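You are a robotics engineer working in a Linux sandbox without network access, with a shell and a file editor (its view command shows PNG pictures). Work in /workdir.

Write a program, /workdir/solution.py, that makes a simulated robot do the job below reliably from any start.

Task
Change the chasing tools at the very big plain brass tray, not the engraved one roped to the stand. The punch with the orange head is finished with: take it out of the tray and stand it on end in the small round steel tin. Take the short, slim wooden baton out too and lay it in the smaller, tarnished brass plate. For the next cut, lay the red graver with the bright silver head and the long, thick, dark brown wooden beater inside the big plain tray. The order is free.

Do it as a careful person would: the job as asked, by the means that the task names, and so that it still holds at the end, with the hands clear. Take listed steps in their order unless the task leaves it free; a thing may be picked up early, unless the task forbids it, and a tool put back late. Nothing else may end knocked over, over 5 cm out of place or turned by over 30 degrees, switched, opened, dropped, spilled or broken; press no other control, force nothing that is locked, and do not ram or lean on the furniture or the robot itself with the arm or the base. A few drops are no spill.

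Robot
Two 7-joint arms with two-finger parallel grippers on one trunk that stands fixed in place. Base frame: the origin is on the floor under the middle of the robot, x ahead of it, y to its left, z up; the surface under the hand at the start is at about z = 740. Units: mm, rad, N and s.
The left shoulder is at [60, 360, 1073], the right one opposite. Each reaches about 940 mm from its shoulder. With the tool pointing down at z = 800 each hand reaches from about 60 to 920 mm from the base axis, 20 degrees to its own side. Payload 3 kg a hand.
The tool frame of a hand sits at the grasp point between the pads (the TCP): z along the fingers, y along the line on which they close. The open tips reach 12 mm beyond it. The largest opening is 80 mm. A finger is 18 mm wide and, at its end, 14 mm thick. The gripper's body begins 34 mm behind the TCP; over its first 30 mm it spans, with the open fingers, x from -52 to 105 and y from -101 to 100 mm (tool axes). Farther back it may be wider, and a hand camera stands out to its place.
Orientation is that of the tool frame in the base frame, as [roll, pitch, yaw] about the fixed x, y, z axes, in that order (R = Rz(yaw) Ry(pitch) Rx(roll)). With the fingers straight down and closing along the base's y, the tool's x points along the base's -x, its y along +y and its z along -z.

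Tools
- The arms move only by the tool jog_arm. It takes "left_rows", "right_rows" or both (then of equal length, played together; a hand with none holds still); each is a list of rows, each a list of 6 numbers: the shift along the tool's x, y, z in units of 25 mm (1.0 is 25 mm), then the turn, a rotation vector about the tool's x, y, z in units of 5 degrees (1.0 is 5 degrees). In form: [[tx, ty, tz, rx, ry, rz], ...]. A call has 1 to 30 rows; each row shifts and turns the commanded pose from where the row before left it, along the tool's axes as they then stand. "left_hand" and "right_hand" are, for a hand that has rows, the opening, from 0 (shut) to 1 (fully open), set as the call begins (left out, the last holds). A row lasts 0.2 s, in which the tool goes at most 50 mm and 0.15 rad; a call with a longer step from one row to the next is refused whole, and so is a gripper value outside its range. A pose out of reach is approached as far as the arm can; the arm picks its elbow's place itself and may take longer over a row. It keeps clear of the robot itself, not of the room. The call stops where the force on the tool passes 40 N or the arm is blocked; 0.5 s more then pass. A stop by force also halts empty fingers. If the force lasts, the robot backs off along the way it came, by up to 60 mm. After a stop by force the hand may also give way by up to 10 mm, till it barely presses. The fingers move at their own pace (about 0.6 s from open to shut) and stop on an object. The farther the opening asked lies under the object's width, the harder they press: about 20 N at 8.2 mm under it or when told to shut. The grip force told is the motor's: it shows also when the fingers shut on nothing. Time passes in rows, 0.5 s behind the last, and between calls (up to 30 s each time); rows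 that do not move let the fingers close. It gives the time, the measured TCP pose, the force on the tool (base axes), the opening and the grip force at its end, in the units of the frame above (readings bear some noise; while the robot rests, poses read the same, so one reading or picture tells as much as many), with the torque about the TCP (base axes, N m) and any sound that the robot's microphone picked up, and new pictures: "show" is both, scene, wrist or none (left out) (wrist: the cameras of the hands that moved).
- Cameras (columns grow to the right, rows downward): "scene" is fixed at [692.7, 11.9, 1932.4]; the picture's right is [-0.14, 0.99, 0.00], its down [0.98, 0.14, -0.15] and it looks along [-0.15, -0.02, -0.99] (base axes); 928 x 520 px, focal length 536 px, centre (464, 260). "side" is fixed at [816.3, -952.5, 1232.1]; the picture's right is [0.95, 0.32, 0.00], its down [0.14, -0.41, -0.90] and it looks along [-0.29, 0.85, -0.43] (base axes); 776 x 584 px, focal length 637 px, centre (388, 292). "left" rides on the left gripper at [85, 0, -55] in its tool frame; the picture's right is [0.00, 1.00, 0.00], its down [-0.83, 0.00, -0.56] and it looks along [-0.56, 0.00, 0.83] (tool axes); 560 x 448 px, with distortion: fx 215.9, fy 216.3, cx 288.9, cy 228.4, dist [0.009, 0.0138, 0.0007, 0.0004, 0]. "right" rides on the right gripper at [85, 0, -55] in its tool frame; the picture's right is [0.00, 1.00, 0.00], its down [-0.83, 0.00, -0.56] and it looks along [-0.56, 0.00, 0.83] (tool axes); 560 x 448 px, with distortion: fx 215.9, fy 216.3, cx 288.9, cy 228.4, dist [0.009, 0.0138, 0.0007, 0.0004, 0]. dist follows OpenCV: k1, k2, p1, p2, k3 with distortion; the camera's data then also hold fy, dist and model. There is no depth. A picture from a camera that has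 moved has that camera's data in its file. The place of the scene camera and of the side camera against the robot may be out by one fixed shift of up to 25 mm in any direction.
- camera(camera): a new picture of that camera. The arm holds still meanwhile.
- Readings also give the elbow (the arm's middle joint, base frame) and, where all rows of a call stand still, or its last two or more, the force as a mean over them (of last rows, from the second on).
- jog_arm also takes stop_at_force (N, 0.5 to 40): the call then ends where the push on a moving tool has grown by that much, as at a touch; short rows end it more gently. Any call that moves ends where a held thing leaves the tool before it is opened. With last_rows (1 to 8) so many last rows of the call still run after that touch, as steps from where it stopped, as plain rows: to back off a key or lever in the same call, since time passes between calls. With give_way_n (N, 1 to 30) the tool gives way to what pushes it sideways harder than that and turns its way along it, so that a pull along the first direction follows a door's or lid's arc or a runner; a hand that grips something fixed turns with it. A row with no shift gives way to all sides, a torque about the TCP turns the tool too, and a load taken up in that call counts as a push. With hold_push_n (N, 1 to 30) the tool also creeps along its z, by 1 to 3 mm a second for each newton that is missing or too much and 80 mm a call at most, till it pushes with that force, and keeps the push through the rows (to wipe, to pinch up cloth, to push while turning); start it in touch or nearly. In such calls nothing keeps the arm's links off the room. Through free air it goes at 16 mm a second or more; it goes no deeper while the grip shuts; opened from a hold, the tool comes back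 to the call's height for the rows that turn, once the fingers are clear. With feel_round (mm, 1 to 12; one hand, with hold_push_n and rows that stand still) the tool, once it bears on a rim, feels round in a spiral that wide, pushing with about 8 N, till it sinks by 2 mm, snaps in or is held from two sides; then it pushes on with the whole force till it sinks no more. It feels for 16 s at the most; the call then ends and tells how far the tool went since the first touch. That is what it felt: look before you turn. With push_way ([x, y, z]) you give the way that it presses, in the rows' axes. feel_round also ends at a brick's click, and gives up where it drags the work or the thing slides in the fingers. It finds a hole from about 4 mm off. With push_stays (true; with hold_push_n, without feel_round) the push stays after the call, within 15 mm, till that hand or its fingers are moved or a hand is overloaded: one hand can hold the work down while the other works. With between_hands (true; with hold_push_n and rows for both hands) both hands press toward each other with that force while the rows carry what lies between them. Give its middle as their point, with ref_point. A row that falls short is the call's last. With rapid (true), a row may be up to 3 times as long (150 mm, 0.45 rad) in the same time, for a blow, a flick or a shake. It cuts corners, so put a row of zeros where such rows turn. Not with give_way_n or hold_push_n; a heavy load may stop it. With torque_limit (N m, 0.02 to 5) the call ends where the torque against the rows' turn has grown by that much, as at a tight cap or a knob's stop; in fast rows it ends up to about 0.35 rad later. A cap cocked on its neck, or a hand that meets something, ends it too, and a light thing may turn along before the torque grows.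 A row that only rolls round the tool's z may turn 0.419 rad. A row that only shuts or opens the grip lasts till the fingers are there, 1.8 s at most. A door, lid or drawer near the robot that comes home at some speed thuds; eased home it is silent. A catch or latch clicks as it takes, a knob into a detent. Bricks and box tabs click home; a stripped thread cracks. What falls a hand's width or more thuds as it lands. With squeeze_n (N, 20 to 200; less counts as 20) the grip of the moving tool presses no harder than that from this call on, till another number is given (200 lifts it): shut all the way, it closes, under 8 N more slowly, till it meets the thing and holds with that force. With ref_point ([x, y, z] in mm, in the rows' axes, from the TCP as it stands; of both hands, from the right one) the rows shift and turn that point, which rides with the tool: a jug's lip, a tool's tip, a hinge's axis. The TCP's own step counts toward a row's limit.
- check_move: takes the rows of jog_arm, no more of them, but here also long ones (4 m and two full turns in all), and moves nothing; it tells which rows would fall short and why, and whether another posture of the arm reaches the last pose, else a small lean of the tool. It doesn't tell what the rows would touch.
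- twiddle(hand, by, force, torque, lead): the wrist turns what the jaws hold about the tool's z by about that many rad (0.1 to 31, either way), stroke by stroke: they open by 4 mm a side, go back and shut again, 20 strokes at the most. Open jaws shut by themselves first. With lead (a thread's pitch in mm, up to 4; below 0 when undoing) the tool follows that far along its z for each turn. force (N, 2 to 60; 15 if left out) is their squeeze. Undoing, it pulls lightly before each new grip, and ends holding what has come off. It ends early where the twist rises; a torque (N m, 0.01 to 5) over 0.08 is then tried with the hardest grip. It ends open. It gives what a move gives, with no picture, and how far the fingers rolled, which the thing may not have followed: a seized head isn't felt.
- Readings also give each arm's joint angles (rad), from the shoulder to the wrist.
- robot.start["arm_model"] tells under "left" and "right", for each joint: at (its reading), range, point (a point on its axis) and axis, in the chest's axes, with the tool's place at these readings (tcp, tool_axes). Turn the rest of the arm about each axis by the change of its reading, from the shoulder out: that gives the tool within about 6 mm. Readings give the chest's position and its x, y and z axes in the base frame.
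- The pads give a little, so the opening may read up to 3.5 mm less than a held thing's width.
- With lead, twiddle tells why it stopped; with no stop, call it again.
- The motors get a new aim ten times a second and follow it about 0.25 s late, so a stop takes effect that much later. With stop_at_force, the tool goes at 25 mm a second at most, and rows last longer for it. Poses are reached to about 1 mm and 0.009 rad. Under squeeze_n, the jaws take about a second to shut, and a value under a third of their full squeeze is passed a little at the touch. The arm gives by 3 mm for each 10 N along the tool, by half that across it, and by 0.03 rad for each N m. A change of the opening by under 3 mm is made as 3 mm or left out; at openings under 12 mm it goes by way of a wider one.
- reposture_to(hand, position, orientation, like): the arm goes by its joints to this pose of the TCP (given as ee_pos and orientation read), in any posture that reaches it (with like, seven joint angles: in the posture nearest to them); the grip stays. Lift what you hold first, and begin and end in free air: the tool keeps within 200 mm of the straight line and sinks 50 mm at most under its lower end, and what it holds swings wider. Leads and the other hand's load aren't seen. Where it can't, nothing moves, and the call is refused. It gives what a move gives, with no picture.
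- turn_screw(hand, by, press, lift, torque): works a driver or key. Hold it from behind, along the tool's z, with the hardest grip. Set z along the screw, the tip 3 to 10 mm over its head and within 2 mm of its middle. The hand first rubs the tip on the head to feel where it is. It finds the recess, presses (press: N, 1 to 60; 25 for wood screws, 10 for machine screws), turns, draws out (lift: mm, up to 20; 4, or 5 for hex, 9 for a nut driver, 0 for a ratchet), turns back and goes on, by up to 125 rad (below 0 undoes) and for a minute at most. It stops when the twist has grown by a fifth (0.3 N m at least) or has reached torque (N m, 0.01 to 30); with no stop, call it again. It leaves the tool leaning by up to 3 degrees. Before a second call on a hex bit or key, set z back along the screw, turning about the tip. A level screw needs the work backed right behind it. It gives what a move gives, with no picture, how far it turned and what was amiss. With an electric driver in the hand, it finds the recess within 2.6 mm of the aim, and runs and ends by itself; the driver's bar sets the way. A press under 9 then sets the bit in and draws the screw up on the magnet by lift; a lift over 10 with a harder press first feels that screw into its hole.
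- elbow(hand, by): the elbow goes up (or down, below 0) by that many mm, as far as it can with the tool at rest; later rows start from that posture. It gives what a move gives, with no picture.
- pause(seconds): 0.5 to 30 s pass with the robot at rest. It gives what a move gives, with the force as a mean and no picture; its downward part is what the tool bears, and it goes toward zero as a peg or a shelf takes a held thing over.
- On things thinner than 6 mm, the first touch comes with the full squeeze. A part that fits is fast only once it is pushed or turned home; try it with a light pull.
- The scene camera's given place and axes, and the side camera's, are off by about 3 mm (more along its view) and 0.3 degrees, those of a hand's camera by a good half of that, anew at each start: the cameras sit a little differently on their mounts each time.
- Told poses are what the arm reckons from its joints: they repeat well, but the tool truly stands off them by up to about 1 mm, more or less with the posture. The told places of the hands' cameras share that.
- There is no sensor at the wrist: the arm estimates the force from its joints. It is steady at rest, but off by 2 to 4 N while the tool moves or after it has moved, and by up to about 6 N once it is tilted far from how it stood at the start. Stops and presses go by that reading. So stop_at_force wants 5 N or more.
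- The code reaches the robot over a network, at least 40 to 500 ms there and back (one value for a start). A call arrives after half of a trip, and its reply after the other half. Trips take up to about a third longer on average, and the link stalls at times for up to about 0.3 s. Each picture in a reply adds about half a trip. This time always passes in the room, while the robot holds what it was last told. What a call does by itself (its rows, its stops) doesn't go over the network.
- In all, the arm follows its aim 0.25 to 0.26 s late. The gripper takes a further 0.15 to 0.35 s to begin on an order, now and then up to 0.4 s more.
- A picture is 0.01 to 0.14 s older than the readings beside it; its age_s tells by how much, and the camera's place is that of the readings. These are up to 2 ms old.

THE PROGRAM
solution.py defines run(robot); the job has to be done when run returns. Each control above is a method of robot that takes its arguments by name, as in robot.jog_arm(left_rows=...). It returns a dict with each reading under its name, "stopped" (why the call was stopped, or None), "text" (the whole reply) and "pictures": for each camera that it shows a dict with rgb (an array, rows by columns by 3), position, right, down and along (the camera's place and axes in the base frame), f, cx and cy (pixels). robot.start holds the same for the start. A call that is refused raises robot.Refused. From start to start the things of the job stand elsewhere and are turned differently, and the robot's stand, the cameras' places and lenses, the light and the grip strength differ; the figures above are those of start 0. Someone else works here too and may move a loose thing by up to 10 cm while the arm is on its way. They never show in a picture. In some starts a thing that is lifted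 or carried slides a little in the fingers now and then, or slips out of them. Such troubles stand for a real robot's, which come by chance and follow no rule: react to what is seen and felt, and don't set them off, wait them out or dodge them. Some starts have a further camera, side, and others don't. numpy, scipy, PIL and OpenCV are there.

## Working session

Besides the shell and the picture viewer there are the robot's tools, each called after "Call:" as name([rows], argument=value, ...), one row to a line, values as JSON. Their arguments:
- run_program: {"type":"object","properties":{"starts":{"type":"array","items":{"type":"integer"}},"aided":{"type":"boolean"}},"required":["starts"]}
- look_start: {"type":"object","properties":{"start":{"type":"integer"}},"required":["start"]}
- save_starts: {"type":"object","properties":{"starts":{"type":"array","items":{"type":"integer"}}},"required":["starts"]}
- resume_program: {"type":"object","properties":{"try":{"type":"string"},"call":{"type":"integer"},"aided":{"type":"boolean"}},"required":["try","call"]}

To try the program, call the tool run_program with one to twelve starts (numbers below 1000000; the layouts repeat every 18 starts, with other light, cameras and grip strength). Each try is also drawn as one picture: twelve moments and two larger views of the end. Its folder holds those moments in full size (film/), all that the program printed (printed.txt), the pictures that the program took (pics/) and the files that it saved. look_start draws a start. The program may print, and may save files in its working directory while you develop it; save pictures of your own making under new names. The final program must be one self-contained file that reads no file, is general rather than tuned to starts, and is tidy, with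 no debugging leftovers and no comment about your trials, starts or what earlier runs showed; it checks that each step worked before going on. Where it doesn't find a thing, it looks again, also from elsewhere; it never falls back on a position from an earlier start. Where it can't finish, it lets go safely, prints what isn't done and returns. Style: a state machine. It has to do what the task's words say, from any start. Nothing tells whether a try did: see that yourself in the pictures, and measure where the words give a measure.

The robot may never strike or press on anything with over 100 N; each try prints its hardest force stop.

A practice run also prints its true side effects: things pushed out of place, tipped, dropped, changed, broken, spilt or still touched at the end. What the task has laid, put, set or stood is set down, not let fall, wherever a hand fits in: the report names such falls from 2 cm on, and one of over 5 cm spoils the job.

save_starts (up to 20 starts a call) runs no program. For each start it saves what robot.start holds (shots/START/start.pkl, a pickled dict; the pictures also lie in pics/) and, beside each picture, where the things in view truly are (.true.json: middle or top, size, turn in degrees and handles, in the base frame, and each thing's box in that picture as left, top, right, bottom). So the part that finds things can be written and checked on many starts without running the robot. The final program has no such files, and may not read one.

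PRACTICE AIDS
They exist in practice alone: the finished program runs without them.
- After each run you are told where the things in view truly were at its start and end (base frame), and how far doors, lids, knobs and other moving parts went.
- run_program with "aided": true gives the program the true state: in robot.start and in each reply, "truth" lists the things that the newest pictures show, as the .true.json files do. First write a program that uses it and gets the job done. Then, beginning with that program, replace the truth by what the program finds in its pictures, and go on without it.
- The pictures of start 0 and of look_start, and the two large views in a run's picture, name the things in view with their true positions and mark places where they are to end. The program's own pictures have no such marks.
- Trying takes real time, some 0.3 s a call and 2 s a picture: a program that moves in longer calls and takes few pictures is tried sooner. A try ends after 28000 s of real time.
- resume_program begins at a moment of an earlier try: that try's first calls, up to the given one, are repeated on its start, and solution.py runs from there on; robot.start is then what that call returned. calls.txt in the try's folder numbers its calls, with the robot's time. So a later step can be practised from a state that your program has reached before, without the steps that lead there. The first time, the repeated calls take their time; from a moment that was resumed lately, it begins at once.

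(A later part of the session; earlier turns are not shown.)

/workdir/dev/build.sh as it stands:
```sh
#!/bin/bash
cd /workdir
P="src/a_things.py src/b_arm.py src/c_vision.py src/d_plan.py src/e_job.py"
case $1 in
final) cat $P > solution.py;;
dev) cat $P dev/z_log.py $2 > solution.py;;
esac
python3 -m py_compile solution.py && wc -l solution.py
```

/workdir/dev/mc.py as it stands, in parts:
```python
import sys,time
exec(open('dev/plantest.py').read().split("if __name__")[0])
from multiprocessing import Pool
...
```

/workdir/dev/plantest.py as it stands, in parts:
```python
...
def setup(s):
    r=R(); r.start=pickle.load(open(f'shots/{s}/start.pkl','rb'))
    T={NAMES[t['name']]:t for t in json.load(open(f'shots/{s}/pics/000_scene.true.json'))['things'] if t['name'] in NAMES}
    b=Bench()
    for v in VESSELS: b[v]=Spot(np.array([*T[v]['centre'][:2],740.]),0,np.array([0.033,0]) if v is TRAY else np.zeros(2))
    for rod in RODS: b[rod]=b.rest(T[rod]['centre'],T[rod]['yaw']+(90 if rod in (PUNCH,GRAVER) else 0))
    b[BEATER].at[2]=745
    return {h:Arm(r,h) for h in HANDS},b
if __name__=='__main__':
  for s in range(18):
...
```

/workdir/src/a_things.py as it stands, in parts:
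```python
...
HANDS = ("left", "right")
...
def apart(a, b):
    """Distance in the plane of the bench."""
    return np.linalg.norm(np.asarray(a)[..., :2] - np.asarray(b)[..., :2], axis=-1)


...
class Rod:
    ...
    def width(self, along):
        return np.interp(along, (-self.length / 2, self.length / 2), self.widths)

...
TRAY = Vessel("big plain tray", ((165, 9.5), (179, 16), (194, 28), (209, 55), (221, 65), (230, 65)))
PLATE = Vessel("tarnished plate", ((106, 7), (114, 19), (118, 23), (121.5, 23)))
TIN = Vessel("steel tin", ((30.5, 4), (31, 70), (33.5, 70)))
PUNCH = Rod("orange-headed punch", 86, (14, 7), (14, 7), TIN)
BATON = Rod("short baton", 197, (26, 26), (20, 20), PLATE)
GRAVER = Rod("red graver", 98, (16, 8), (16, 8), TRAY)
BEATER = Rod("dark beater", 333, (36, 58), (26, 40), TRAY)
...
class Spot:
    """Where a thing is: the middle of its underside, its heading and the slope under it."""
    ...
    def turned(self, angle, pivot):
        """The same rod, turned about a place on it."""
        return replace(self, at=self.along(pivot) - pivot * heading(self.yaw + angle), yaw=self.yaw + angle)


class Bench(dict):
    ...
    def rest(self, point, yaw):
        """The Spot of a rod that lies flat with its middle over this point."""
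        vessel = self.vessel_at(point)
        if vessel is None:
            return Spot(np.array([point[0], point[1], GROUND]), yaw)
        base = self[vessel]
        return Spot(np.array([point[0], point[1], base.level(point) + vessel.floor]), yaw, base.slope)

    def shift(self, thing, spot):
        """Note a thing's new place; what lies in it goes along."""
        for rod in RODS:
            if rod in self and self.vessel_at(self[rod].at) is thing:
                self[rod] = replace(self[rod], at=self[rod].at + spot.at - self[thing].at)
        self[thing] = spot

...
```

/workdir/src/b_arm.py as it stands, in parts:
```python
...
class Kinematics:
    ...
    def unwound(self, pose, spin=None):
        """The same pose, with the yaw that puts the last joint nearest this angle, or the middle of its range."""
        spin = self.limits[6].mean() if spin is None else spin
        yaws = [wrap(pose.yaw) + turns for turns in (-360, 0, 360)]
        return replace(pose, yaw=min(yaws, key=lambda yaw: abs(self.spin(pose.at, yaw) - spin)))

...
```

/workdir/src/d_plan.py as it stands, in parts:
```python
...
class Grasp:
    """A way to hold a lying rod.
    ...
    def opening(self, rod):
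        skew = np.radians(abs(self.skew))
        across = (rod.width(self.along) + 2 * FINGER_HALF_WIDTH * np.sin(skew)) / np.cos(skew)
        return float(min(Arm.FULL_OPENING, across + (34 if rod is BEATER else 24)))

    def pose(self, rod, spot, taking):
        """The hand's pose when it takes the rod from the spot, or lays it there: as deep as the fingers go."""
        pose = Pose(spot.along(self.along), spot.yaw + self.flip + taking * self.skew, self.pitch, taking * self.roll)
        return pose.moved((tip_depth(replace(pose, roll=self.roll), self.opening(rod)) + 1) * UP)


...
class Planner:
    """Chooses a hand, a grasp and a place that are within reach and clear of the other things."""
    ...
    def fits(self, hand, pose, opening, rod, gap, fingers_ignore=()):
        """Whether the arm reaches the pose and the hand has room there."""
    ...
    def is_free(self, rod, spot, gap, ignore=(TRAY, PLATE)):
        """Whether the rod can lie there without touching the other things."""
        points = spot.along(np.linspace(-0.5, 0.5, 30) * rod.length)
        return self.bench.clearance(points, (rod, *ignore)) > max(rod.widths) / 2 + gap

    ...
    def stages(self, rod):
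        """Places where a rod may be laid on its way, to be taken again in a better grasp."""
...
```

```bash
cd /workdir; cat > dev/mc2.py <<'E'
exec(open('dev/plantest.py').read().split("if __name__")[0])
cases=[(3,BEATER,(-52.6,41.5),-17),(2,BEATER,(-33,42.3),-7),(14,BEATER,(57,76.5),22),(1,TIN,(-75.7,-47.4),0),(8,TIN,(-10.4,-53.8),0),(4,BEATER,(13.3,97.9),-2),(7,BEATER,(3.6,75.6),-3),(13,BEATER,(-37.2,78.9),-2)]
for s,th,d,turn in cases:
    arms,b=setup(s); d=np.array([*d,0]); b.shift(th,b.rest(b[th].at+d,b[th].yaw+turn) if isinstance(th,Rod) else replace(b[th],at=b[th].at+d))
    P=Planner(arms,b); b[BATON]=b.rest(b[PLATE].at,0); b[PUNCH]=Spot(b[TIN].at,on_end=True)
    rod=BEATER if th is BEATER else GRAVER; sp=b[rod]
    al=np.linspace(-.5,.5,30)*rod.length; v=TRAY if rod is BEATER else TIN
    gap=apart(sp.along(al),b[v].at)-v.radius-rod.width(al)/2
    print(s,rod.name,sp.at,sp.yaw,'gap %.0f at %.0f'%(gap.min(),al[gap.argmin()]))
    ok=[]
    alongs=range(-150,101,25) if rod is BEATER else (-40,-35,-24,16,28)
    for hand,along,flip,pitch,roll,skew in itertools.product(HANDS,alongs,(0,180),(-35,-23,0,16),(0,-10,10,-18,18),(0,-20,20)):
        g=Grasp(hand,along,flip,pitch,roll,skew,0); pose=arms[hand].model.unwound(g.pose(rod,sp,True))
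        if P.fits(hand,pose,g.opening(rod),rod,4) and (not skew or P.is_free(rod,sp.turned(skew,along),4,())): ok.append((abs(roll)+abs(skew)/2+abs(along)/20,hand[0],along,flip,pitch,roll,skew))
    print('   ',len(ok),[o[1:] for o in sorted(ok)[:7]], 'stages',len(P.stages(rod)))
E
OMP_NUM_THREADS=1 python3 dev/mc2.py
```

```text
3 dark beater [823.4  52.5 744. ] 18.0 gap 41 at -121
    30 [('l', 0, 180, -35, -18, 0), ('r', 0, 180, -35, -18, 0), ('l', -25, 180, -35, -18, 0), ('l', -25, 180, -23, -18, 0), ('r', -25, 0, 16, 18, 0), ('r', -25, 180, -35, -18, 0), ('r', -25, 180, -23, -18, 0)] stages 6
2 dark beater [743.   53.3 744. ] 28.0 gap 66 at -86
    452 [('l', 50, 0, 0, 0, 0), ('l', 50, 0, 16, 0, 0), ('l', 50, 180, 0, 0, 0), ('l', 75, 0, 16, 0, 0), ('l', 75, 180, -23, 0, 0), ('l', 100, 0, 16, 0, 0), ('l', 100, 180, -35, 0, 0)] stages 11
14 dark beater [933.  137.5 744. ] 57.0 gap 124 at 6
    4 [('r', -150, 180, -35, 10, -20), ('l', -125, 180, -35, 18, -20), ('l', -150, 180, -35, 18, -20), ('r', -150, 180, -35, 18, -20)] stages 17
1 red graver [ 380. -129.  744.] 90.0 gap 9 at -22
    10 [('r', 28, 0, -35, 0, 0), ('r', 28, 0, -23, 0, 0), ('r', 28, 0, -35, -10, 0), ('r', 28, 0, -35, 10, 0), ('r', 28, 0, -23, -10, 0), ('r', 28, 0, -23, 10, 0), ('r', 28, 0, -35, -18, 0)] stages 42
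8 red graver [430. -79. 744.] 90.0 gap 11 at 2
    1 [('l', -40, 180, -23, -18, 0)] stages 42
4 dark beater [839.3 108.9 744. ] 33.0 gap 53 at -121
    74 [('l', -25, 180, -35, -18, 0), ('l', -50, 180, -35, -18, 0), ('l', -75, 180, -35, -18, 0), ('l', -75, 180, -23, -18, 0), ('r', -75, 0, 16, 18, 0), ('r', -75, 180, -23, -18, 0), ('l', -100, 0, 16, 18, 0)] stages 13
7 dark beater [829.6 136.6 744. ] 32.0 gap 63 at -109
    167 [('l', 50, 180, -23, 0, 0), ('l', 0, 180, -23, -10, 0), ('l', 25, 180, -35, -10, 0), ('l', 25, 180, -35, 0, 20), ('l', -75, 0, 0, 10, 0), ('l', -75, 180, 0, -10, 0), ('l', 75, 180, -23, 10, 0)] stages 13
13 dark beater [788.8  89.9 744. ] 33.0 gap 39 at -75
    101 [('l', -150, 0, 0, 10, 0), ('l', -150, 180, 0, -10, 0), ('r', -150, 0, 0, 10, 0), ('r', -150, 180, 0, -10, 0), ('l', 0, 180, -35, -18, 0), ('l', 0, 180, -23, -18, 0), ('r', 0, 180, -35, -18, 0)] stages 12
```

```bash
cd /workdir; bash dev/build.sh final; awk 'length>120{print FNR": "length}' solution.py; cp solution.py dev/final_v4.py; diff dev/final_v3.py solution.py; OMP_NUM_THREADS=1 python3 dev/plantest.py | grep -c . ; python3 -c "
import random; random.seed(77)
print([random.randrange(100,55000)*18+l for l in (10,10,10,10,10,10,7,9,14,15,5,3)])
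print([random.randrange(100,55000)*18+l for l in (0,1,2,4,6,8,11,12,13,16,17,10)])"
```

```text
1373 solution.py
816c816
<                 for pitch in (-35, -30, -25) for skew in (0, -15, 15, -30, 30)]
---
>                 for pitch in (-35, -30, -25) for skew in (0, -15, 15)]
824a825,827
>         # Beside the tray's wall the hand leans over the rim; the fingers then need the tool's thick part.
>         ways += [(-24, flip, 0, roll, skew, 0.8 + abs(roll) / 5 + abs(skew) / 15)
>                  for flip, roll, skew in itertools.product((0, 180), (-6, 6, -9, 9), (0, -15, 15))]
866a870
>         self.repose = None                          # the heading at which the punch was found at rest in the tray
951a956
>         uphill = bearing(tray.slope) if self.repose is None else self.repose
954c959
<         return [self.bench.rest(place, bearing(tray.slope) + turn) for place in places for turn in turns]
---
>         return [self.bench.rest(place, uphill + turn) for place in places for turn in turns]
1177a1183,1185
>         punch = self.bench.get(PUNCH)
>         if self.planner.repose is None and punch and self.bench.vessel_at(punch.at) is TRAY:
>             self.planner.repose = punch.yaw
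91
[944470, 299926, 386254, 234568, 285490, 229618, 972133, 137529, 346640, 563595, 659921, 722955]
[282330, 173395, 657542, 745744, 781692, 592352, 4673, 332040, 35257, 987316, 588275, 205498]
```

Call:
run_program(starts=[944470,299926,386254,234568,285490,229618,972133,137529,346640,563595,659921,722955], aided=false)

```text
start 944470: the program ran to its end; ended at 351 s after 158 calls; force stops 0; side effects: none; picture: runs/065_start944470/film.png
truly, at the start (base frame, mm): orange-headed punch middle [488.0, 390.0, 751.0], turned -90.0 degrees; punch tin middle [516.0, 99.0, 775.0], turned -81.0 degrees; short wooden baton middle [560.0, 280.0, 760.0], turned 0.0 degrees; tarnished brass plate middle [445.0, -321.0, 751.0], turned -45.0 degrees; red graver middle [430.0, 21.0, 745.0], turned 0.0 degrees; big blank tray middle [564.0, 390.0, 775.0], turned -90.0 degrees; dark wooden beater middle [826.0, 111.0, 766.0], turned 35.0 degrees; black-headed punch middle [852.0, -5.0, 744.0], turned 70.0 degrees; black footed tray middle [846.0, -294.0, 799.0], turned 0.0 degrees; black footed tray middle [847.0, -292.0, 782.0], turned -45.0 degrees; black footed tray middle [848.0, -290.0, 765.0], turned -90.0 degrees
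truly, at the end (base frame, mm): orange-headed punch middle [506.0, 116.0, 786.0], turned -157.0 degrees; punch tin middle [516.0, 99.0, 775.0], turned -81.0 degrees; short wooden baton middle [451.0, -325.0, 758.0], turned 2.0 degrees; tarnished brass plate middle [445.0, -321.0, 751.0], turned -45.0 degrees; red graver middle [472.0, 437.0, 751.0], turned -1.0 degrees; big blank tray middle [564.0, 390.0, 775.0], turned -90.0 degrees; dark wooden beater middle [565.0, 394.0, 771.0], turned 44.0 degrees

start 299926: the program ran to its end; ended at 337 s after 156 calls; force stops 0; side effects: none; picture: runs/065_start299926/film.png
truly, at the start (base frame, mm): orange-headed punch middle [488.0, 390.0, 751.0], turned -90.0 degrees; punch tin middle [516.0, 99.0, 775.0], turned -81.0 degrees; short wooden baton middle [560.0, 280.0, 760.0], turned 0.0 degrees; tarnished brass plate middle [445.0, -321.0, 751.0], turned -45.0 degrees; red graver middle [430.0, 21.0, 745.0], turned 0.0 degrees; big blank tray middle [564.0, 390.0, 775.0], turned -90.0 degrees; dark wooden beater middle [826.0, 111.0, 766.0], turned 35.0 degrees
truly, at the end (base frame, mm): orange-headed punch middle [505.0, 115.0, 786.0], turned -138.0 degrees; punch tin middle [516.0, 99.0, 775.0], turned -81.0 degrees; short wooden baton middle [451.0, -322.0, 758.0], turned 0.0 degrees; tarnished brass plate middle [445.0, -321.0, 751.0], turned -45.0 degrees; red graver middle [469.0, 439.0, 751.0], turned 0.0 degrees; big blank tray middle [564.0, 390.0, 775.0], turned -90.0 degrees; dark wooden beater middle [571.0, 400.0, 772.0], turned 45.0 degrees

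start 386254: the program ran to its end; ended at 371 s after 169 calls; force stops 0; side effects: none; picture: runs/065_start386254/film.png
truly, at the start (base frame, mm): orange-headed punch middle [488.0, 390.0, 751.0], turned -90.0 degrees; punch tin middle [516.0, 99.0, 775.0], turned -81.0 degrees; short wooden baton middle [560.0, 280.0, 760.0], turned 0.0 degrees; tarnished brass plate middle [445.0, -321.0, 751.0], turned -45.0 degrees; red graver middle [430.0, 21.0, 745.0], turned 0.0 degrees; big blank tray middle [564.0, 390.0, 775.0], turned -90.0 degrees; dark wooden beater middle [826.0, 111.0, 766.0], turned 35.0 degrees
truly, at the end (base frame, mm): orange-headed punch middle [507.0, 115.0, 786.0], turned -149.0 degrees; punch tin middle [516.0, 99.0, 775.0], turned -81.0 degrees; short wooden baton middle [446.0, -323.0, 758.0], turned 1.0 degrees; tarnished brass plate middle [445.0, -321.0, 751.0], turned -45.0 degrees; red graver middle [472.0, 441.0, 751.0], turned 0.0 degrees; big blank tray middle [564.0, 390.0, 775.0], turned -90.0 degrees; dark wooden beater middle [572.0, 399.0, 772.0], turned 44.0 degrees

start 234568: the program ran to its end; ended at 377 s after 150 calls; force stops 0; side effects: none; picture: runs/065_start234568/film.png
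truly, at the start (base frame, mm): orange-headed punch middle [488.0, 390.0, 751.0], turned -90.0 degrees; punch tin middle [516.0, 99.0, 775.0], turned -81.0 degrees; short wooden baton middle [560.0, 280.0, 760.0], turned 0.0 degrees; tarnished brass plate middle [445.0, -321.0, 751.0], turned -45.0 degrees; red graver middle [430.0, 21.0, 745.0], turned 0.0 degrees; big blank tray middle [564.0, 390.0, 775.0], turned -90.0 degrees; dark wooden beater middle [826.0, 111.0, 766.0], turned 35.0 degrees
truly, at the end (base frame, mm): orange-headed punch middle [506.0, 116.0, 786.0], turned -151.0 degrees; punch tin middle [516.0, 99.0, 775.0], turned -81.0 degrees; short wooden baton middle [445.0, -323.0, 758.0], turned -1.0 degrees; tarnished brass plate middle [445.0, -321.0, 751.0], turned -45.0 degrees; red graver middle [473.0, 440.0, 751.0], turned 0.0 degrees; big blank tray middle [564.0, 390.0, 775.0], turned -90.0 degrees; dark wooden beater middle [564.0, 393.0, 771.0], turned 45.0 degrees

start 285490: the program ran to its end; ended at 345 s after 150 calls; force stops 0; side effects: none; picture: runs/065_start285490/film.png
truly, at the start (base frame, mm): orange-headed punch middle [488.0, 390.0, 751.0], turned -90.0 degrees; punch tin middle [516.0, 99.0, 775.0], turned -81.0 degrees; short wooden baton middle [560.0, 280.0, 760.0], turned 0.0 degrees; tarnished brass plate middle [445.0, -321.0, 751.0], turned -45.0 degrees; red graver middle [430.0, 21.0, 745.0], turned 0.0 degrees; big blank tray middle [564.0, 390.0, 775.0], turned -90.0 degrees; dark wooden beater middle [826.0, 111.0, 766.0], turned 35.0 degrees
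truly, at the end (base frame, mm): orange-headed punch middle [505.0, 113.0, 786.0], turned -136.0 degrees; punch tin middle [516.0, 99.0, 775.0], turned -81.0 degrees; short wooden baton middle [443.0, -324.0, 758.0], turned 1.0 degrees; tarnished brass plate middle [445.0, -321.0, 751.0], turned -45.0 degrees; red graver middle [473.0, 440.0, 751.0], turned 0.0 degrees; big blank tray middle [564.0, 390.0, 775.0], turned -90.0 degrees; dark wooden beater middle [565.0, 394.0, 771.0], turned 45.0 degrees

start 229618: the program ran to its end; ended at 386 s after 151 calls; force stops 0; side effects: none; picture: runs/065_start229618/film.png
truly, at the start (base frame, mm): orange-headed punch middle [488.0, 390.0, 751.0], turned -90.0 degrees; punch tin middle [516.0, 99.0, 775.0], turned -81.0 degrees; short wooden baton middle [560.0, 280.0, 760.0], turned 0.0 degrees; tarnished brass plate middle [445.0, -321.0, 751.0], turned -45.0 degrees; red graver middle [430.0, 21.0, 745.0], turned 0.0 degrees; big blank tray middle [564.0, 390.0, 775.0], turned -90.0 degrees; dark wooden beater middle [826.0, 111.0, 766.0], turned 35.0 degrees; black footed tray middle [846.0, -294.0, 799.0], turned 0.0 degrees; black footed tray middle [847.0, -292.0, 782.0], turned -45.0 degrees; black footed tray middle [848.0, -290.0, 765.0], turned -90.0 degrees; black-headed punch middle [852.0, -5.0, 744.0], turned 70.0 degrees; power bank middle [711.0, 686.0, 749.0], turned -180.0 degrees
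truly, at the end (base frame, mm): orange-headed punch middle [502.0, 111.0, 786.0], turned -129.0 degrees; punch tin middle [516.0, 99.0, 775.0], turned -81.0 degrees; short wooden baton middle [444.0, -321.0, 758.0], turned 0.0 degrees; tarnished brass plate middle [445.0, -321.0, 751.0], turned -45.0 degrees; red graver middle [460.0, 392.0, 751.0], turned 0.0 degrees; big blank tray middle [564.0, 390.0, 775.0], turned -90.0 degrees; dark wooden beater middle [564.0, 392.0, 770.0], turned 54.0 degrees

start 972133: the program ran to its end; ended at 345 s after 127 calls; force stops 0; side effects: none; picture: runs/065_start972133/film.png
truly, at the start (base frame, mm): orange-headed punch middle [488.0, 340.0, 751.0], turned -90.0 degrees; punch tin middle [518.0, 39.0, 775.0], turned -175.0 degrees; short wooden baton middle [560.0, 230.0, 760.0], turned 0.0 degrees; tarnished brass plate middle [489.0, -267.0, 751.0], turned 172.0 degrees; red graver middle [430.0, -29.0, 745.0], turned 0.0 degrees; big blank tray middle [564.0, 340.0, 775.0], turned -90.0 degrees; dark wooden beater middle [826.0, 61.0, 766.0], turned 35.0 degrees; black footed tray middle [846.0, -345.0, 799.0], turned 0.0 degrees; black footed tray middle [847.0, -342.0, 782.0], turned -45.0 degrees; black footed tray middle [848.0, -340.0, 765.0], turned -90.0 degrees; black-headed punch middle [852.0, -56.0, 744.0], turned 70.0 degrees
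truly, at the end (base frame, mm): orange-headed punch middle [511.0, 56.0, 786.0], turned -145.0 degrees; punch tin middle [518.0, 39.0, 775.0], turned -175.0 degrees; short wooden baton middle [490.0, -272.0, 758.0], turned 0.0 degrees; tarnished brass plate middle [489.0, -267.0, 751.0], turned 172.0 degrees; red graver middle [507.0, 427.0, 752.0], turned 2.0 degrees; big blank tray middle [564.0, 340.0, 775.0], turned -90.0 degrees; dark wooden beater middle [562.0, 340.0, 770.0], turned 35.0 degrees
truly, parts that move: phone clamp jaw slides from 0 (shut) to 18 (open) mm: -0.1 at the start, -0.1 to -0.1 on the way, -0.1 at the end

start 137529: the program ran to its end; ended at 280 s after 126 calls; force stops 0; side effects: none; picture: runs/065_start137529/film.png
truly, at the start (base frame, mm): orange-headed punch middle [488.0, 340.0, 751.0], turned -90.0 degrees; punch tin middle [548.0, -9.0, 775.0], turned 69.0 degrees; short wooden baton middle [560.0, 230.0, 760.0], turned 0.0 degrees; tarnished brass plate middle [478.0, -411.0, 751.0], turned 95.0 degrees; red graver middle [430.0, -29.0, 745.0], turned 0.0 degrees; big blank tray middle [564.0, 340.0, 775.0], turned -90.0 degrees; dark wooden beater middle [826.0, 61.0, 766.0], turned 35.0 degrees
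truly, at the end (base frame, mm): orange-headed punch middle [538.0, 7.0, 786.0], turned -147.0 degrees; punch tin middle [548.0, -9.0, 775.0], turned 69.0 degrees; short wooden baton middle [479.0, -409.0, 758.0], turned -1.0 degrees; tarnished brass plate middle [478.0, -411.0, 751.0], turned 95.0 degrees; red graver middle [476.0, 392.0, 751.0], turned -16.0 degrees; big blank tray middle [564.0, 340.0, 775.0], turned -90.0 degrees; dark wooden beater middle [569.0, 345.0, 771.0], turned 45.0 degrees

start 346640: the program ran to its end; ended at 301 s after 133 calls; force stops 0; side effects: none; picture: runs/065_start346640/film.png
truly, at the start (base frame, mm): orange-headed punch middle [538.0, 340.0, 751.0], turned -90.0 degrees; punch tin middle [552.0, -17.0, 775.0], turned 125.0 degrees; short wooden baton middle [610.0, 230.0, 760.0], turned 0.0 degrees; tarnished brass plate middle [507.0, -264.0, 751.0], turned -163.0 degrees; red graver middle [480.0, -29.0, 745.0], turned 0.0 degrees; big blank tray middle [614.0, 340.0, 775.0], turned -90.0 degrees; dark wooden beater middle [876.0, 61.0, 766.0], turned 35.0 degrees
truly, at the end (base frame, mm): orange-headed punch middle [548.0, 1.0, 786.0], turned -159.0 degrees; punch tin middle [552.0, -17.0, 775.0], turned 125.0 degrees; short wooden baton middle [505.0, -267.0, 758.0], turned -1.0 degrees; tarnished brass plate middle [507.0, -264.0, 751.0], turned -162.0 degrees; red graver middle [527.0, 390.0, 752.0], turned 103.0 degrees; big blank tray middle [614.0, 340.0, 775.0], turned -90.0 degrees; dark wooden beater middle [615.0, 338.0, 771.0], turned 45.0 degrees

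start 563595: the program ran to its end; ended at 281 s after 126 calls; force stops 0; side effects: none; picture: runs/065_start563595/film.png
truly, at the start (base frame, mm): orange-headed punch middle [488.0, 340.0, 751.0], turned -90.0 degrees; punch tin middle [539.0, 16.0, 775.0], turned 84.0 degrees; short wooden baton middle [560.0, 230.0, 760.0], turned 0.0 degrees; tarnished brass plate middle [424.0, -268.0, 751.0], turned 77.0 degrees; red graver middle [430.0, -29.0, 745.0], turned 0.0 degrees; big blank tray middle [564.0, 340.0, 775.0], turned -90.0 degrees; dark wooden beater middle [826.0, 61.0, 766.0], turned 35.0 degrees; black footed tray middle [846.0, -345.0, 799.0], turned 0.0 degrees; black footed tray middle [847.0, -342.0, 782.0], turned -45.0 degrees
truly, at the end (base frame, mm): orange-headed punch middle [529.0, 32.0, 786.0], turned -150.0 degrees; punch tin middle [539.0, 16.0, 775.0], turned 84.0 degrees; short wooden baton middle [423.0, -272.0, 758.0], turned -1.0 degrees; tarnished brass plate middle [424.0, -268.0, 751.0], turned 77.0 degrees; red graver middle [638.0, 327.0, 757.0], turned -81.0 degrees; big blank tray middle [564.0, 340.0, 775.0], turned -90.0 degrees; dark wooden beater middle [571.0, 344.0, 771.0], turned 35.0 degrees

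start 659921: the program ran to its end; ended at 279 s after 128 calls; force stops 0; side effects: none; picture: runs/065_start659921/film.png
truly, at the start (base frame, mm): orange-headed punch middle [438.0, 340.0, 751.0], turned -90.0 degrees; punch tin middle [516.0, -30.0, 775.0], turned 2.0 degrees; short wooden baton middle [510.0, 230.0, 760.0], turned 0.0 degrees; tarnished brass plate middle [424.0, -404.0, 751.0], turned 5.0 degrees; red graver middle [380.0, -29.0, 745.0], turned 0.0 degrees; big blank tray middle [514.0, 340.0, 775.0], turned -90.0 degrees; dark wooden beater middle [776.0, 61.0, 766.0], turned 35.0 degrees; black-headed punch middle [802.0, -55.0, 744.0], turned 70.0 degrees; black footed tray middle [796.0, -344.0, 799.0], turned 0.0 degrees; black footed tray middle [797.0, -342.0, 782.0], turned -45.0 degrees; black footed tray middle [798.0, -340.0, 765.0], turned -90.0 degrees; grey buffing rag middle [981.0, -156.0, 748.0], its own corners [[953.0, -138.0, 741.0], [867.0, -300.0, 750.0], [934.0, -120.0, 744.0], [959.0, -13.0, 747.0]], 88% lying open
truly, at the end (base frame, mm): orange-headed punch middle [509.0, -12.0, 786.0], turned -150.0 degrees; punch tin middle [517.0, -29.0, 775.0], turned 2.0 degrees; short wooden baton middle [426.0, -407.0, 758.0], turned -1.0 degrees; tarnished brass plate middle [424.0, -404.0, 751.0], turned 5.0 degrees; red graver middle [574.0, 330.0, 757.0], turned -50.0 degrees; big blank tray middle [514.0, 340.0, 775.0], turned -90.0 degrees; dark wooden beater middle [518.0, 345.0, 771.0], turned 44.0 degrees

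start 722955: the program ran to its end; ended at 291 s after 124 calls; force stops 0; side effects: none; picture: runs/065_start722955/film.png
truly, at the start (base frame, mm): orange-headed punch middle [538.0, 290.0, 751.0], turned -90.0 degrees; punch tin middle [657.0, -80.0, 775.0], turned -90.0 degrees; short wooden baton middle [610.0, 180.0, 760.0], turned 0.0 degrees; tarnished brass plate middle [516.0, -320.0, 751.0], turned -165.0 degrees; red graver middle [480.0, -79.0, 745.0], turned 0.0 degrees; big blank tray middle [614.0, 290.0, 775.0], turned -90.0 degrees; dark wooden beater middle [876.0, 11.0, 766.0], turned 35.0 degrees
truly, at the end (base frame, mm): orange-headed punch middle [652.0, -61.0, 786.0], turned -160.0 degrees; punch tin middle [657.0, -80.0, 775.0], turned -90.0 degrees; short wooden baton middle [517.0, -324.0, 758.0], turned -1.0 degrees; tarnished brass plate middle [516.0, -320.0, 751.0], turned -165.0 degrees; red graver middle [658.0, 202.0, 756.0], turned 0.0 degrees; big blank tray middle [614.0, 290.0, 775.0], turned -90.0 degrees; dark wooden beater middle [615.0, 290.0, 770.0], turned 36.0 degrees
```

Call:
run_program(starts=[282330,173395,657542,745744,781692,592352,4673,332040,35257,987316,588275,205498], aided=false)

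```text
start 282330: the program ran to its end; ended at 286 s after 132 calls; force stops 0; side effects: none; picture: runs/066_start282330/film.png
truly, at the start (base frame, mm): orange-headed punch middle [488.0, 240.0, 751.0], turned -90.0 degrees; punch tin middle [528.0, -122.0, 775.0], turned 108.0 degrees; short wooden baton middle [560.0, 130.0, 760.0], turned 0.0 degrees; tarnished brass plate middle [462.0, -370.0, 751.0], turned 159.0 degrees; red graver middle [430.0, -129.0, 745.0], turned 0.0 degrees; big blank tray middle [564.0, 240.0, 775.0], turned -90.0 degrees; dark wooden beater middle [826.0, -39.0, 766.0], turned 35.0 degrees; power bank middle [711.0, 536.0, 749.0], turned -180.0 degrees; black footed tray middle [846.0, -444.0, 799.0], turned 0.0 degrees
truly, at the end (base frame, mm): orange-headed punch middle [522.0, -104.0, 786.0], turned -160.0 degrees; punch tin middle [528.0, -122.0, 775.0], turned 108.0 degrees; short wooden baton middle [465.0, -372.0, 758.0], turned 0.0 degrees; tarnished brass plate middle [462.0, -370.0, 751.0], turned 159.0 degrees; red graver middle [636.0, 221.0, 757.0], turned -79.0 degrees; big blank tray middle [564.0, 240.0, 775.0], turned -90.0 degrees; dark wooden beater middle [560.0, 237.0, 770.0], turned 35.0 degrees

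start 173395: the program ran to its end; ended at 783 s after 446 calls; force stops 0; side effects: none; picture: runs/066_start173395/film.png
truly, at the start (base frame, mm): orange-headed punch middle [438.0, 240.0, 751.0], turned -90.0 degrees; punch tin middle [505.0, -101.0, 775.0], turned 22.0 degrees; short wooden baton middle [510.0, 130.0, 760.0], turned 0.0 degrees; tarnished brass plate middle [390.0, -340.0, 751.0], turned 167.0 degrees; red graver middle [380.0, -129.0, 745.0], turned 0.0 degrees; big blank tray middle [514.0, 240.0, 775.0], turned -90.0 degrees; dark wooden beater middle [776.0, -39.0, 766.0], turned 35.0 degrees; power bank middle [661.0, 536.0, 749.0], turned -180.0 degrees; power bank plug middle [711.0, 536.0, 749.0], turned -178.0 degrees; black footed tray middle [796.0, -444.0, 799.0], turned 0.0 degrees; black footed tray middle [797.0, -442.0, 782.0], turned -45.0 degrees; black footed tray middle [798.0, -440.0, 765.0], turned -90.0 degrees; cream plastic dish middle [603.0, 623.0, 753.0], turned -90.0 degrees; phone clamp jaw middle [692.0, 668.0, 817.0], slid to -0.1 (shut 0.0, open 18.0); black phone middle [718.0, 668.0, 819.0], turned 166.0 degrees
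truly, at the end (base frame, mm): orange-headed punch middle [500.0, -81.0, 786.0], turned -160.0 degrees; punch tin middle [505.0, -101.0, 775.0], turned 22.0 degrees; short wooden baton middle [509.0, 130.0, 760.0], turned 0.0 degrees; tarnished brass plate middle [390.0, -340.0, 751.0], turned 167.0 degrees; red graver middle [568.0, 169.0, 756.0], turned 87.0 degrees; big blank tray middle [514.0, 240.0, 775.0], turned -90.0 degrees; dark wooden beater middle [513.0, 240.0, 770.0], turned 35.0 degrees
truly, parts that move: phone clamp jaw slides from 0 (shut) to 18 (open) mm: -0.1 at the start, -0.1 to -0.1 on the way, -0.1 at the end
The short baton or a vessel is not where it was.
The short baton or a vessel is not where it was.
The short baton or a vessel is not where it was.
The short baton or a vessel is not where it was.
Not done: the short baton is not seen to be properly in the tarnished plate.

start 657542: the program ran to its end; ended at 284 s after 124 calls; force stops 0; side effects: none; picture: runs/066_start657542/film.png
truly, at the start (base frame, mm): orange-headed punch middle [438.0, 290.0, 751.0], turned -90.0 degrees; punch tin middle [459.0, -63.0, 775.0], turned -166.0 degrees; short wooden baton middle [510.0, 180.0, 760.0], turned 0.0 degrees; tarnished brass plate middle [426.0, -322.0, 751.0], turned 17.0 degrees; red graver middle [380.0, -79.0, 745.0], turned 0.0 degrees; big blank tray middle [514.0, 290.0, 775.0], turned -90.0 degrees; dark wooden beater middle [776.0, 11.0, 766.0], turned 35.0 degrees; black footed tray middle [796.0, -395.0, 799.0], turned 0.0 degrees; black-headed punch middle [802.0, -106.0, 744.0], turned 70.0 degrees; black footed tray middle [797.0, -392.0, 782.0], turned -45.0 degrees
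truly, at the end (base frame, mm): orange-headed punch middle [450.0, -48.0, 786.0], turned -151.0 degrees; punch tin middle [459.0, -63.0, 775.0], turned -166.0 degrees; short wooden baton middle [426.0, -323.0, 758.0], turned -1.0 degrees; tarnished brass plate middle [426.0, -322.0, 751.0], turned 17.0 degrees; red graver middle [597.0, 244.0, 757.0], turned -61.0 degrees; big blank tray middle [514.0, 290.0, 775.0], turned -90.0 degrees; dark wooden beater middle [520.0, 293.0, 771.0], turned 34.0 degrees

start 745744: the program ran to its end; ended at 262 s after 124 calls; force stops 0; side effects: none; picture: runs/066_start745744/film.png
truly, at the start (base frame, mm): orange-headed punch middle [488.0, 290.0, 751.0], turned -90.0 degrees; punch tin middle [515.0, -24.0, 775.0], turned 139.0 degrees; short wooden baton middle [560.0, 180.0, 760.0], turned 0.0 degrees; tarnished brass plate middle [454.0, -331.0, 751.0], turned -178.0 degrees; red graver middle [430.0, -79.0, 745.0], turned 0.0 degrees; big blank tray middle [564.0, 290.0, 775.0], turned -90.0 degrees; dark wooden beater middle [826.0, 11.0, 766.0], turned 35.0 degrees; black-headed punch middle [852.0, -106.0, 744.0], turned 70.0 degrees
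truly, at the end (base frame, mm): orange-headed punch middle [506.0, -7.0, 786.0], turned -149.0 degrees; punch tin middle [515.0, -24.0, 775.0], turned 139.0 degrees; short wooden baton middle [454.0, -335.0, 758.0], turned 2.0 degrees; tarnished brass plate middle [454.0, -331.0, 751.0], turned -178.0 degrees; red graver middle [649.0, 246.0, 757.0], turned -61.0 degrees; big blank tray middle [564.0, 290.0, 775.0], turned -90.0 degrees; dark wooden beater middle [561.0, 287.0, 770.0], turned 35.0 degrees

start 781692: the program ran to its end; ended at 265 s after 125 calls; force stops 0; side effects: none; picture: runs/066_start781692/film.png
truly, at the start (base frame, mm): orange-headed punch middle [438.0, 240.0, 751.0], turned -90.0 degrees; punch tin middle [482.0, -115.0, 775.0], turned -15.0 degrees; short wooden baton middle [510.0, 130.0, 760.0], turned 0.0 degrees; tarnished brass plate middle [438.0, -391.0, 751.0], turned -170.0 degrees; red graver middle [380.0, -129.0, 745.0], turned 0.0 degrees; big blank tray middle [514.0, 240.0, 775.0], turned -90.0 degrees; dark wooden beater middle [776.0, -39.0, 766.0], turned 35.0 degrees
truly, at the end (base frame, mm): orange-headed punch middle [475.0, -97.0, 786.0], turned -160.0 degrees; punch tin middle [482.0, -115.0, 775.0], turned -15.0 degrees; short wooden baton middle [442.0, -395.0, 758.0], turned 0.0 degrees; tarnished brass plate middle [438.0, -391.0, 751.0], turned -170.0 degrees; red graver middle [593.0, 187.0, 757.0], turned -47.0 degrees; big blank tray middle [514.0, 240.0, 775.0], turned -90.0 degrees; dark wooden beater middle [511.0, 237.0, 770.0], turned 35.0 degrees

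start 592352: the program ran to its end; ended at 300 s after 125 calls; force stops 0; side effects: none; picture: runs/066_start592352/film.png
truly, at the start (base frame, mm): orange-headed punch middle [488.0, 290.0, 751.0], turned -90.0 degrees; punch tin middle [491.0, -20.0, 775.0], turned -81.0 degrees; short wooden baton middle [560.0, 180.0, 760.0], turned 0.0 degrees; tarnished brass plate middle [474.0, -351.0, 751.0], turned 99.0 degrees; red graver middle [430.0, -79.0, 745.0], turned 0.0 degrees; big blank tray middle [564.0, 290.0, 775.0], turned -90.0 degrees; dark wooden beater middle [826.0, 11.0, 766.0], turned 35.0 degrees
truly, at the end (base frame, mm): orange-headed punch middle [481.0, -4.0, 786.0], turned -152.0 degrees; punch tin middle [491.0, -20.0, 775.0], turned -81.0 degrees; short wooden baton middle [471.0, -352.0, 758.0], turned -1.0 degrees; tarnished brass plate middle [474.0, -351.0, 751.0], turned 99.0 degrees; red graver middle [507.0, 379.0, 752.0], turned -31.0 degrees; big blank tray middle [564.0, 290.0, 775.0], turned -90.0 degrees; dark wooden beater middle [562.0, 290.0, 770.0], turned 35.0 degrees

start 4673: the program ran to its end; ended at 273 s after 125 calls; force stops 0; side effects: none; picture: runs/066_start4673/film.png
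truly, at the start (base frame, mm): orange-headed punch middle [488.0, 290.0, 751.0], turned -90.0 degrees; punch tin middle [521.0, -48.0, 775.0], turned 78.0 degrees; short wooden baton middle [560.0, 180.0, 760.0], turned 0.0 degrees; tarnished brass plate middle [472.0, -382.0, 751.0], turned -82.0 degrees; red graver middle [430.0, -79.0, 745.0], turned 0.0 degrees; big blank tray middle [564.0, 290.0, 775.0], turned -90.0 degrees; dark wooden beater middle [826.0, 11.0, 766.0], turned 35.0 degrees; black footed tray middle [846.0, -395.0, 799.0], turned 0.0 degrees
truly, at the end (base frame, mm): orange-headed punch middle [514.0, -30.0, 786.0], turned -153.0 degrees; punch tin middle [521.0, -48.0, 775.0], turned 78.0 degrees; short wooden baton middle [473.0, -383.0, 758.0], turned -1.0 degrees; tarnished brass plate middle [472.0, -382.0, 751.0], turned -82.0 degrees; red graver middle [622.0, 279.0, 756.0], turned 54.0 degrees; big blank tray middle [564.0, 290.0, 775.0], turned -90.0 degrees; dark wooden beater middle [566.0, 290.0, 771.0], turned 34.0 degrees

start 332040: the program ran to its end; ended at 351 s after 139 calls; force stops 0; side effects: none; picture: runs/066_start332040/film.png
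truly, at the start (base frame, mm): orange-headed punch middle [488.0, 240.0, 751.0], turned -90.0 degrees; punch tin middle [514.0, -115.0, 775.0], turned -14.0 degrees; short wooden baton middle [560.0, 130.0, 760.0], turned 0.0 degrees; tarnished brass plate middle [476.0, -351.0, 751.0], turned -16.0 degrees; red graver middle [430.0, -129.0, 745.0], turned 0.0 degrees; big blank tray middle [564.0, 240.0, 775.0], turned -90.0 degrees; dark wooden beater middle [826.0, -39.0, 766.0], turned 35.0 degrees; black footed tray middle [846.0, -445.0, 799.0], turned 0.0 degrees; black footed tray middle [847.0, -442.0, 782.0], turned -45.0 degrees; black footed tray middle [848.0, -440.0, 765.0], turned -90.0 degrees
truly, at the end (base frame, mm): orange-headed punch middle [511.0, -96.0, 786.0], turned -160.0 degrees; punch tin middle [514.0, -115.0, 775.0], turned -14.0 degrees; short wooden baton middle [481.0, -356.0, 758.0], turned 0.0 degrees; tarnished brass plate middle [476.0, -351.0, 751.0], turned -16.0 degrees; red graver middle [629.0, 222.0, 757.0], turned -80.0 degrees; big blank tray middle [564.0, 240.0, 775.0], turned -90.0 degrees; dark wooden beater middle [560.0, 238.0, 770.0], turned 35.0 degrees

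start 35257: the program ran to its end; ended at 268 s after 126 calls; force stops 0; side effects: none; picture: runs/066_start35257/film.png
truly, at the start (base frame, mm): orange-headed punch middle [488.0, 290.0, 751.0], turned -90.0 degrees; punch tin middle [507.0, -179.0, 775.0], turned -120.0 degrees; short wooden baton middle [560.0, 180.0, 760.0], turned 0.0 degrees; tarnished brass plate middle [450.0, -461.0, 751.0], turned 62.0 degrees; red graver middle [430.0, -79.0, 745.0], turned 0.0 degrees; big blank tray middle [564.0, 290.0, 775.0], turned -90.0 degrees; dark wooden beater middle [826.0, 11.0, 766.0], turned 35.0 degrees; black footed tray middle [846.0, -395.0, 799.0], turned 0.0 degrees; black footed tray middle [847.0, -392.0, 782.0], turned -45.0 degrees; black footed tray middle [848.0, -390.0, 765.0], turned -90.0 degrees; black-headed punch middle [852.0, -106.0, 744.0], turned 70.0 degrees
truly, at the end (base frame, mm): orange-headed punch middle [504.0, -162.0, 786.0], turned -171.0 degrees; punch tin middle [507.0, -179.0, 775.0], turned -120.0 degrees; short wooden baton middle [452.0, -464.0, 758.0], turned 0.0 degrees; tarnished brass plate middle [450.0, -461.0, 751.0], turned 62.0 degrees; red graver middle [511.0, 374.0, 753.0], turned 0.0 degrees; big blank tray middle [564.0, 290.0, 775.0], turned -90.0 degrees; dark wooden beater middle [568.0, 292.0, 771.0], turned 34.0 degrees
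truly, parts that move: phone clamp jaw slides from 0 (shut) to 18 (open) mm: -0.1 at the start, -0.1 to -0.1 on the way, -0.1 at the end

start 987316: the program ran to its end; ended at 276 s after 125 calls; force stops 0; side effects: none; picture: runs/066_start987316/film.png
truly, at the start (base frame, mm): orange-headed punch middle [488.0, 290.0, 751.0], turned -90.0 degrees; punch tin middle [509.0, -118.0, 775.0], turned 16.0 degrees; short wooden baton middle [560.0, 180.0, 760.0], turned 0.0 degrees; tarnished brass plate middle [458.0, -342.0, 751.0], turned -162.0 degrees; red graver middle [430.0, -79.0, 745.0], turned 0.0 degrees; big blank tray middle [564.0, 290.0, 775.0], turned -90.0 degrees; dark wooden beater middle [826.0, 11.0, 766.0], turned 35.0 degrees; black footed tray middle [846.0, -395.0, 799.0], turned 0.0 degrees
truly, at the end (base frame, mm): orange-headed punch middle [501.0, -102.0, 786.0], turned -161.0 degrees; punch tin middle [509.0, -118.0, 775.0], turned 16.0 degrees; short wooden baton middle [458.0, -342.0, 758.0], turned 0.0 degrees; tarnished brass plate middle [458.0, -342.0, 751.0], turned -162.0 degrees; red graver middle [468.0, 347.0, 751.0], turned 58.0 degrees; big blank tray middle [564.0, 290.0, 775.0], turned -90.0 degrees; dark wooden beater middle [560.0, 288.0, 770.0], turned 35.0 degrees
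truly, parts that move: phone clamp jaw slides from 0 (shut) to 18 (open) mm: -0.1 at the start, -0.1 to -0.1 on the way, -0.1 at the end

start 588275: the program ran to its end; ended at 264 s after 124 calls; force stops 0; side effects: none; picture: runs/066_start588275/film.png
truly, at the start (base frame, mm): orange-headed punch middle [488.0, 240.0, 751.0], turned -90.0 degrees; punch tin middle [544.0, -68.0, 775.0], turned 154.0 degrees; short wooden baton middle [560.0, 130.0, 760.0], turned 0.0 degrees; tarnished brass plate middle [500.0, -300.0, 751.0], turned -90.0 degrees; red graver middle [430.0, -129.0, 745.0], turned 0.0 degrees; big blank tray middle [564.0, 240.0, 775.0], turned -90.0 degrees; dark wooden beater middle [826.0, -39.0, 766.0], turned 35.0 degrees; black-headed punch middle [852.0, -155.0, 744.0], turned 70.0 degrees; black footed tray middle [846.0, -444.0, 799.0], turned 0.0 degrees
truly, at the end (base frame, mm): orange-headed punch middle [539.0, -51.0, 786.0], turned -160.0 degrees; punch tin middle [544.0, -68.0, 775.0], turned 154.0 degrees; short wooden baton middle [498.0, -302.0, 758.0], turned 0.0 degrees; tarnished brass plate middle [500.0, -300.0, 751.0], turned -90.0 degrees; red graver middle [605.0, 154.0, 756.0], turned 0.0 degrees; big blank tray middle [564.0, 240.0, 775.0], turned -90.0 degrees; dark wooden beater middle [562.0, 239.0, 770.0], turned 35.0 degrees

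start 205498: the program ran to its end; ended at 297 s after 149 calls; force stops 0; side effects: none; picture: runs/066_start205498/film.png
truly, at the start (base frame, mm): orange-headed punch middle [488.0, 390.0, 751.0], turned -90.0 degrees; punch tin middle [516.0, 99.0, 775.0], turned -81.0 degrees; short wooden baton middle [560.0, 280.0, 760.0], turned 0.0 degrees; tarnished brass plate middle [445.0, -321.0, 751.0], turned -45.0 degrees; red graver middle [430.0, 21.0, 745.0], turned 0.0 degrees; big blank tray middle [564.0, 390.0, 775.0], turned -90.0 degrees; dark wooden beater middle [826.0, 111.0, 766.0], turned 35.0 degrees; black footed tray middle [846.0, -295.0, 799.0], turned 0.0 degrees; black footed tray middle [847.0, -292.0, 782.0], turned -45.0 degrees; black footed tray middle [848.0, -290.0, 765.0], turned -90.0 degrees; black-headed punch middle [852.0, -6.0, 744.0], turned 70.0 degrees; power bank middle [712.0, 686.0, 749.0], turned -180.0 degrees
truly, at the end (base frame, mm): orange-headed punch middle [506.0, 115.0, 786.0], turned -149.0 degrees; punch tin middle [516.0, 99.0, 775.0], turned -80.0 degrees; short wooden baton middle [439.0, -323.0, 758.0], turned -1.0 degrees; tarnished brass plate middle [445.0, -321.0, 751.0], turned -45.0 degrees; red graver middle [473.0, 439.0, 751.0], turned -1.0 degrees; big blank tray middle [564.0, 390.0, 775.0], turned -90.0 degrees; dark wooden beater middle [567.0, 395.0, 771.0], turned 54.0 degrees
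```

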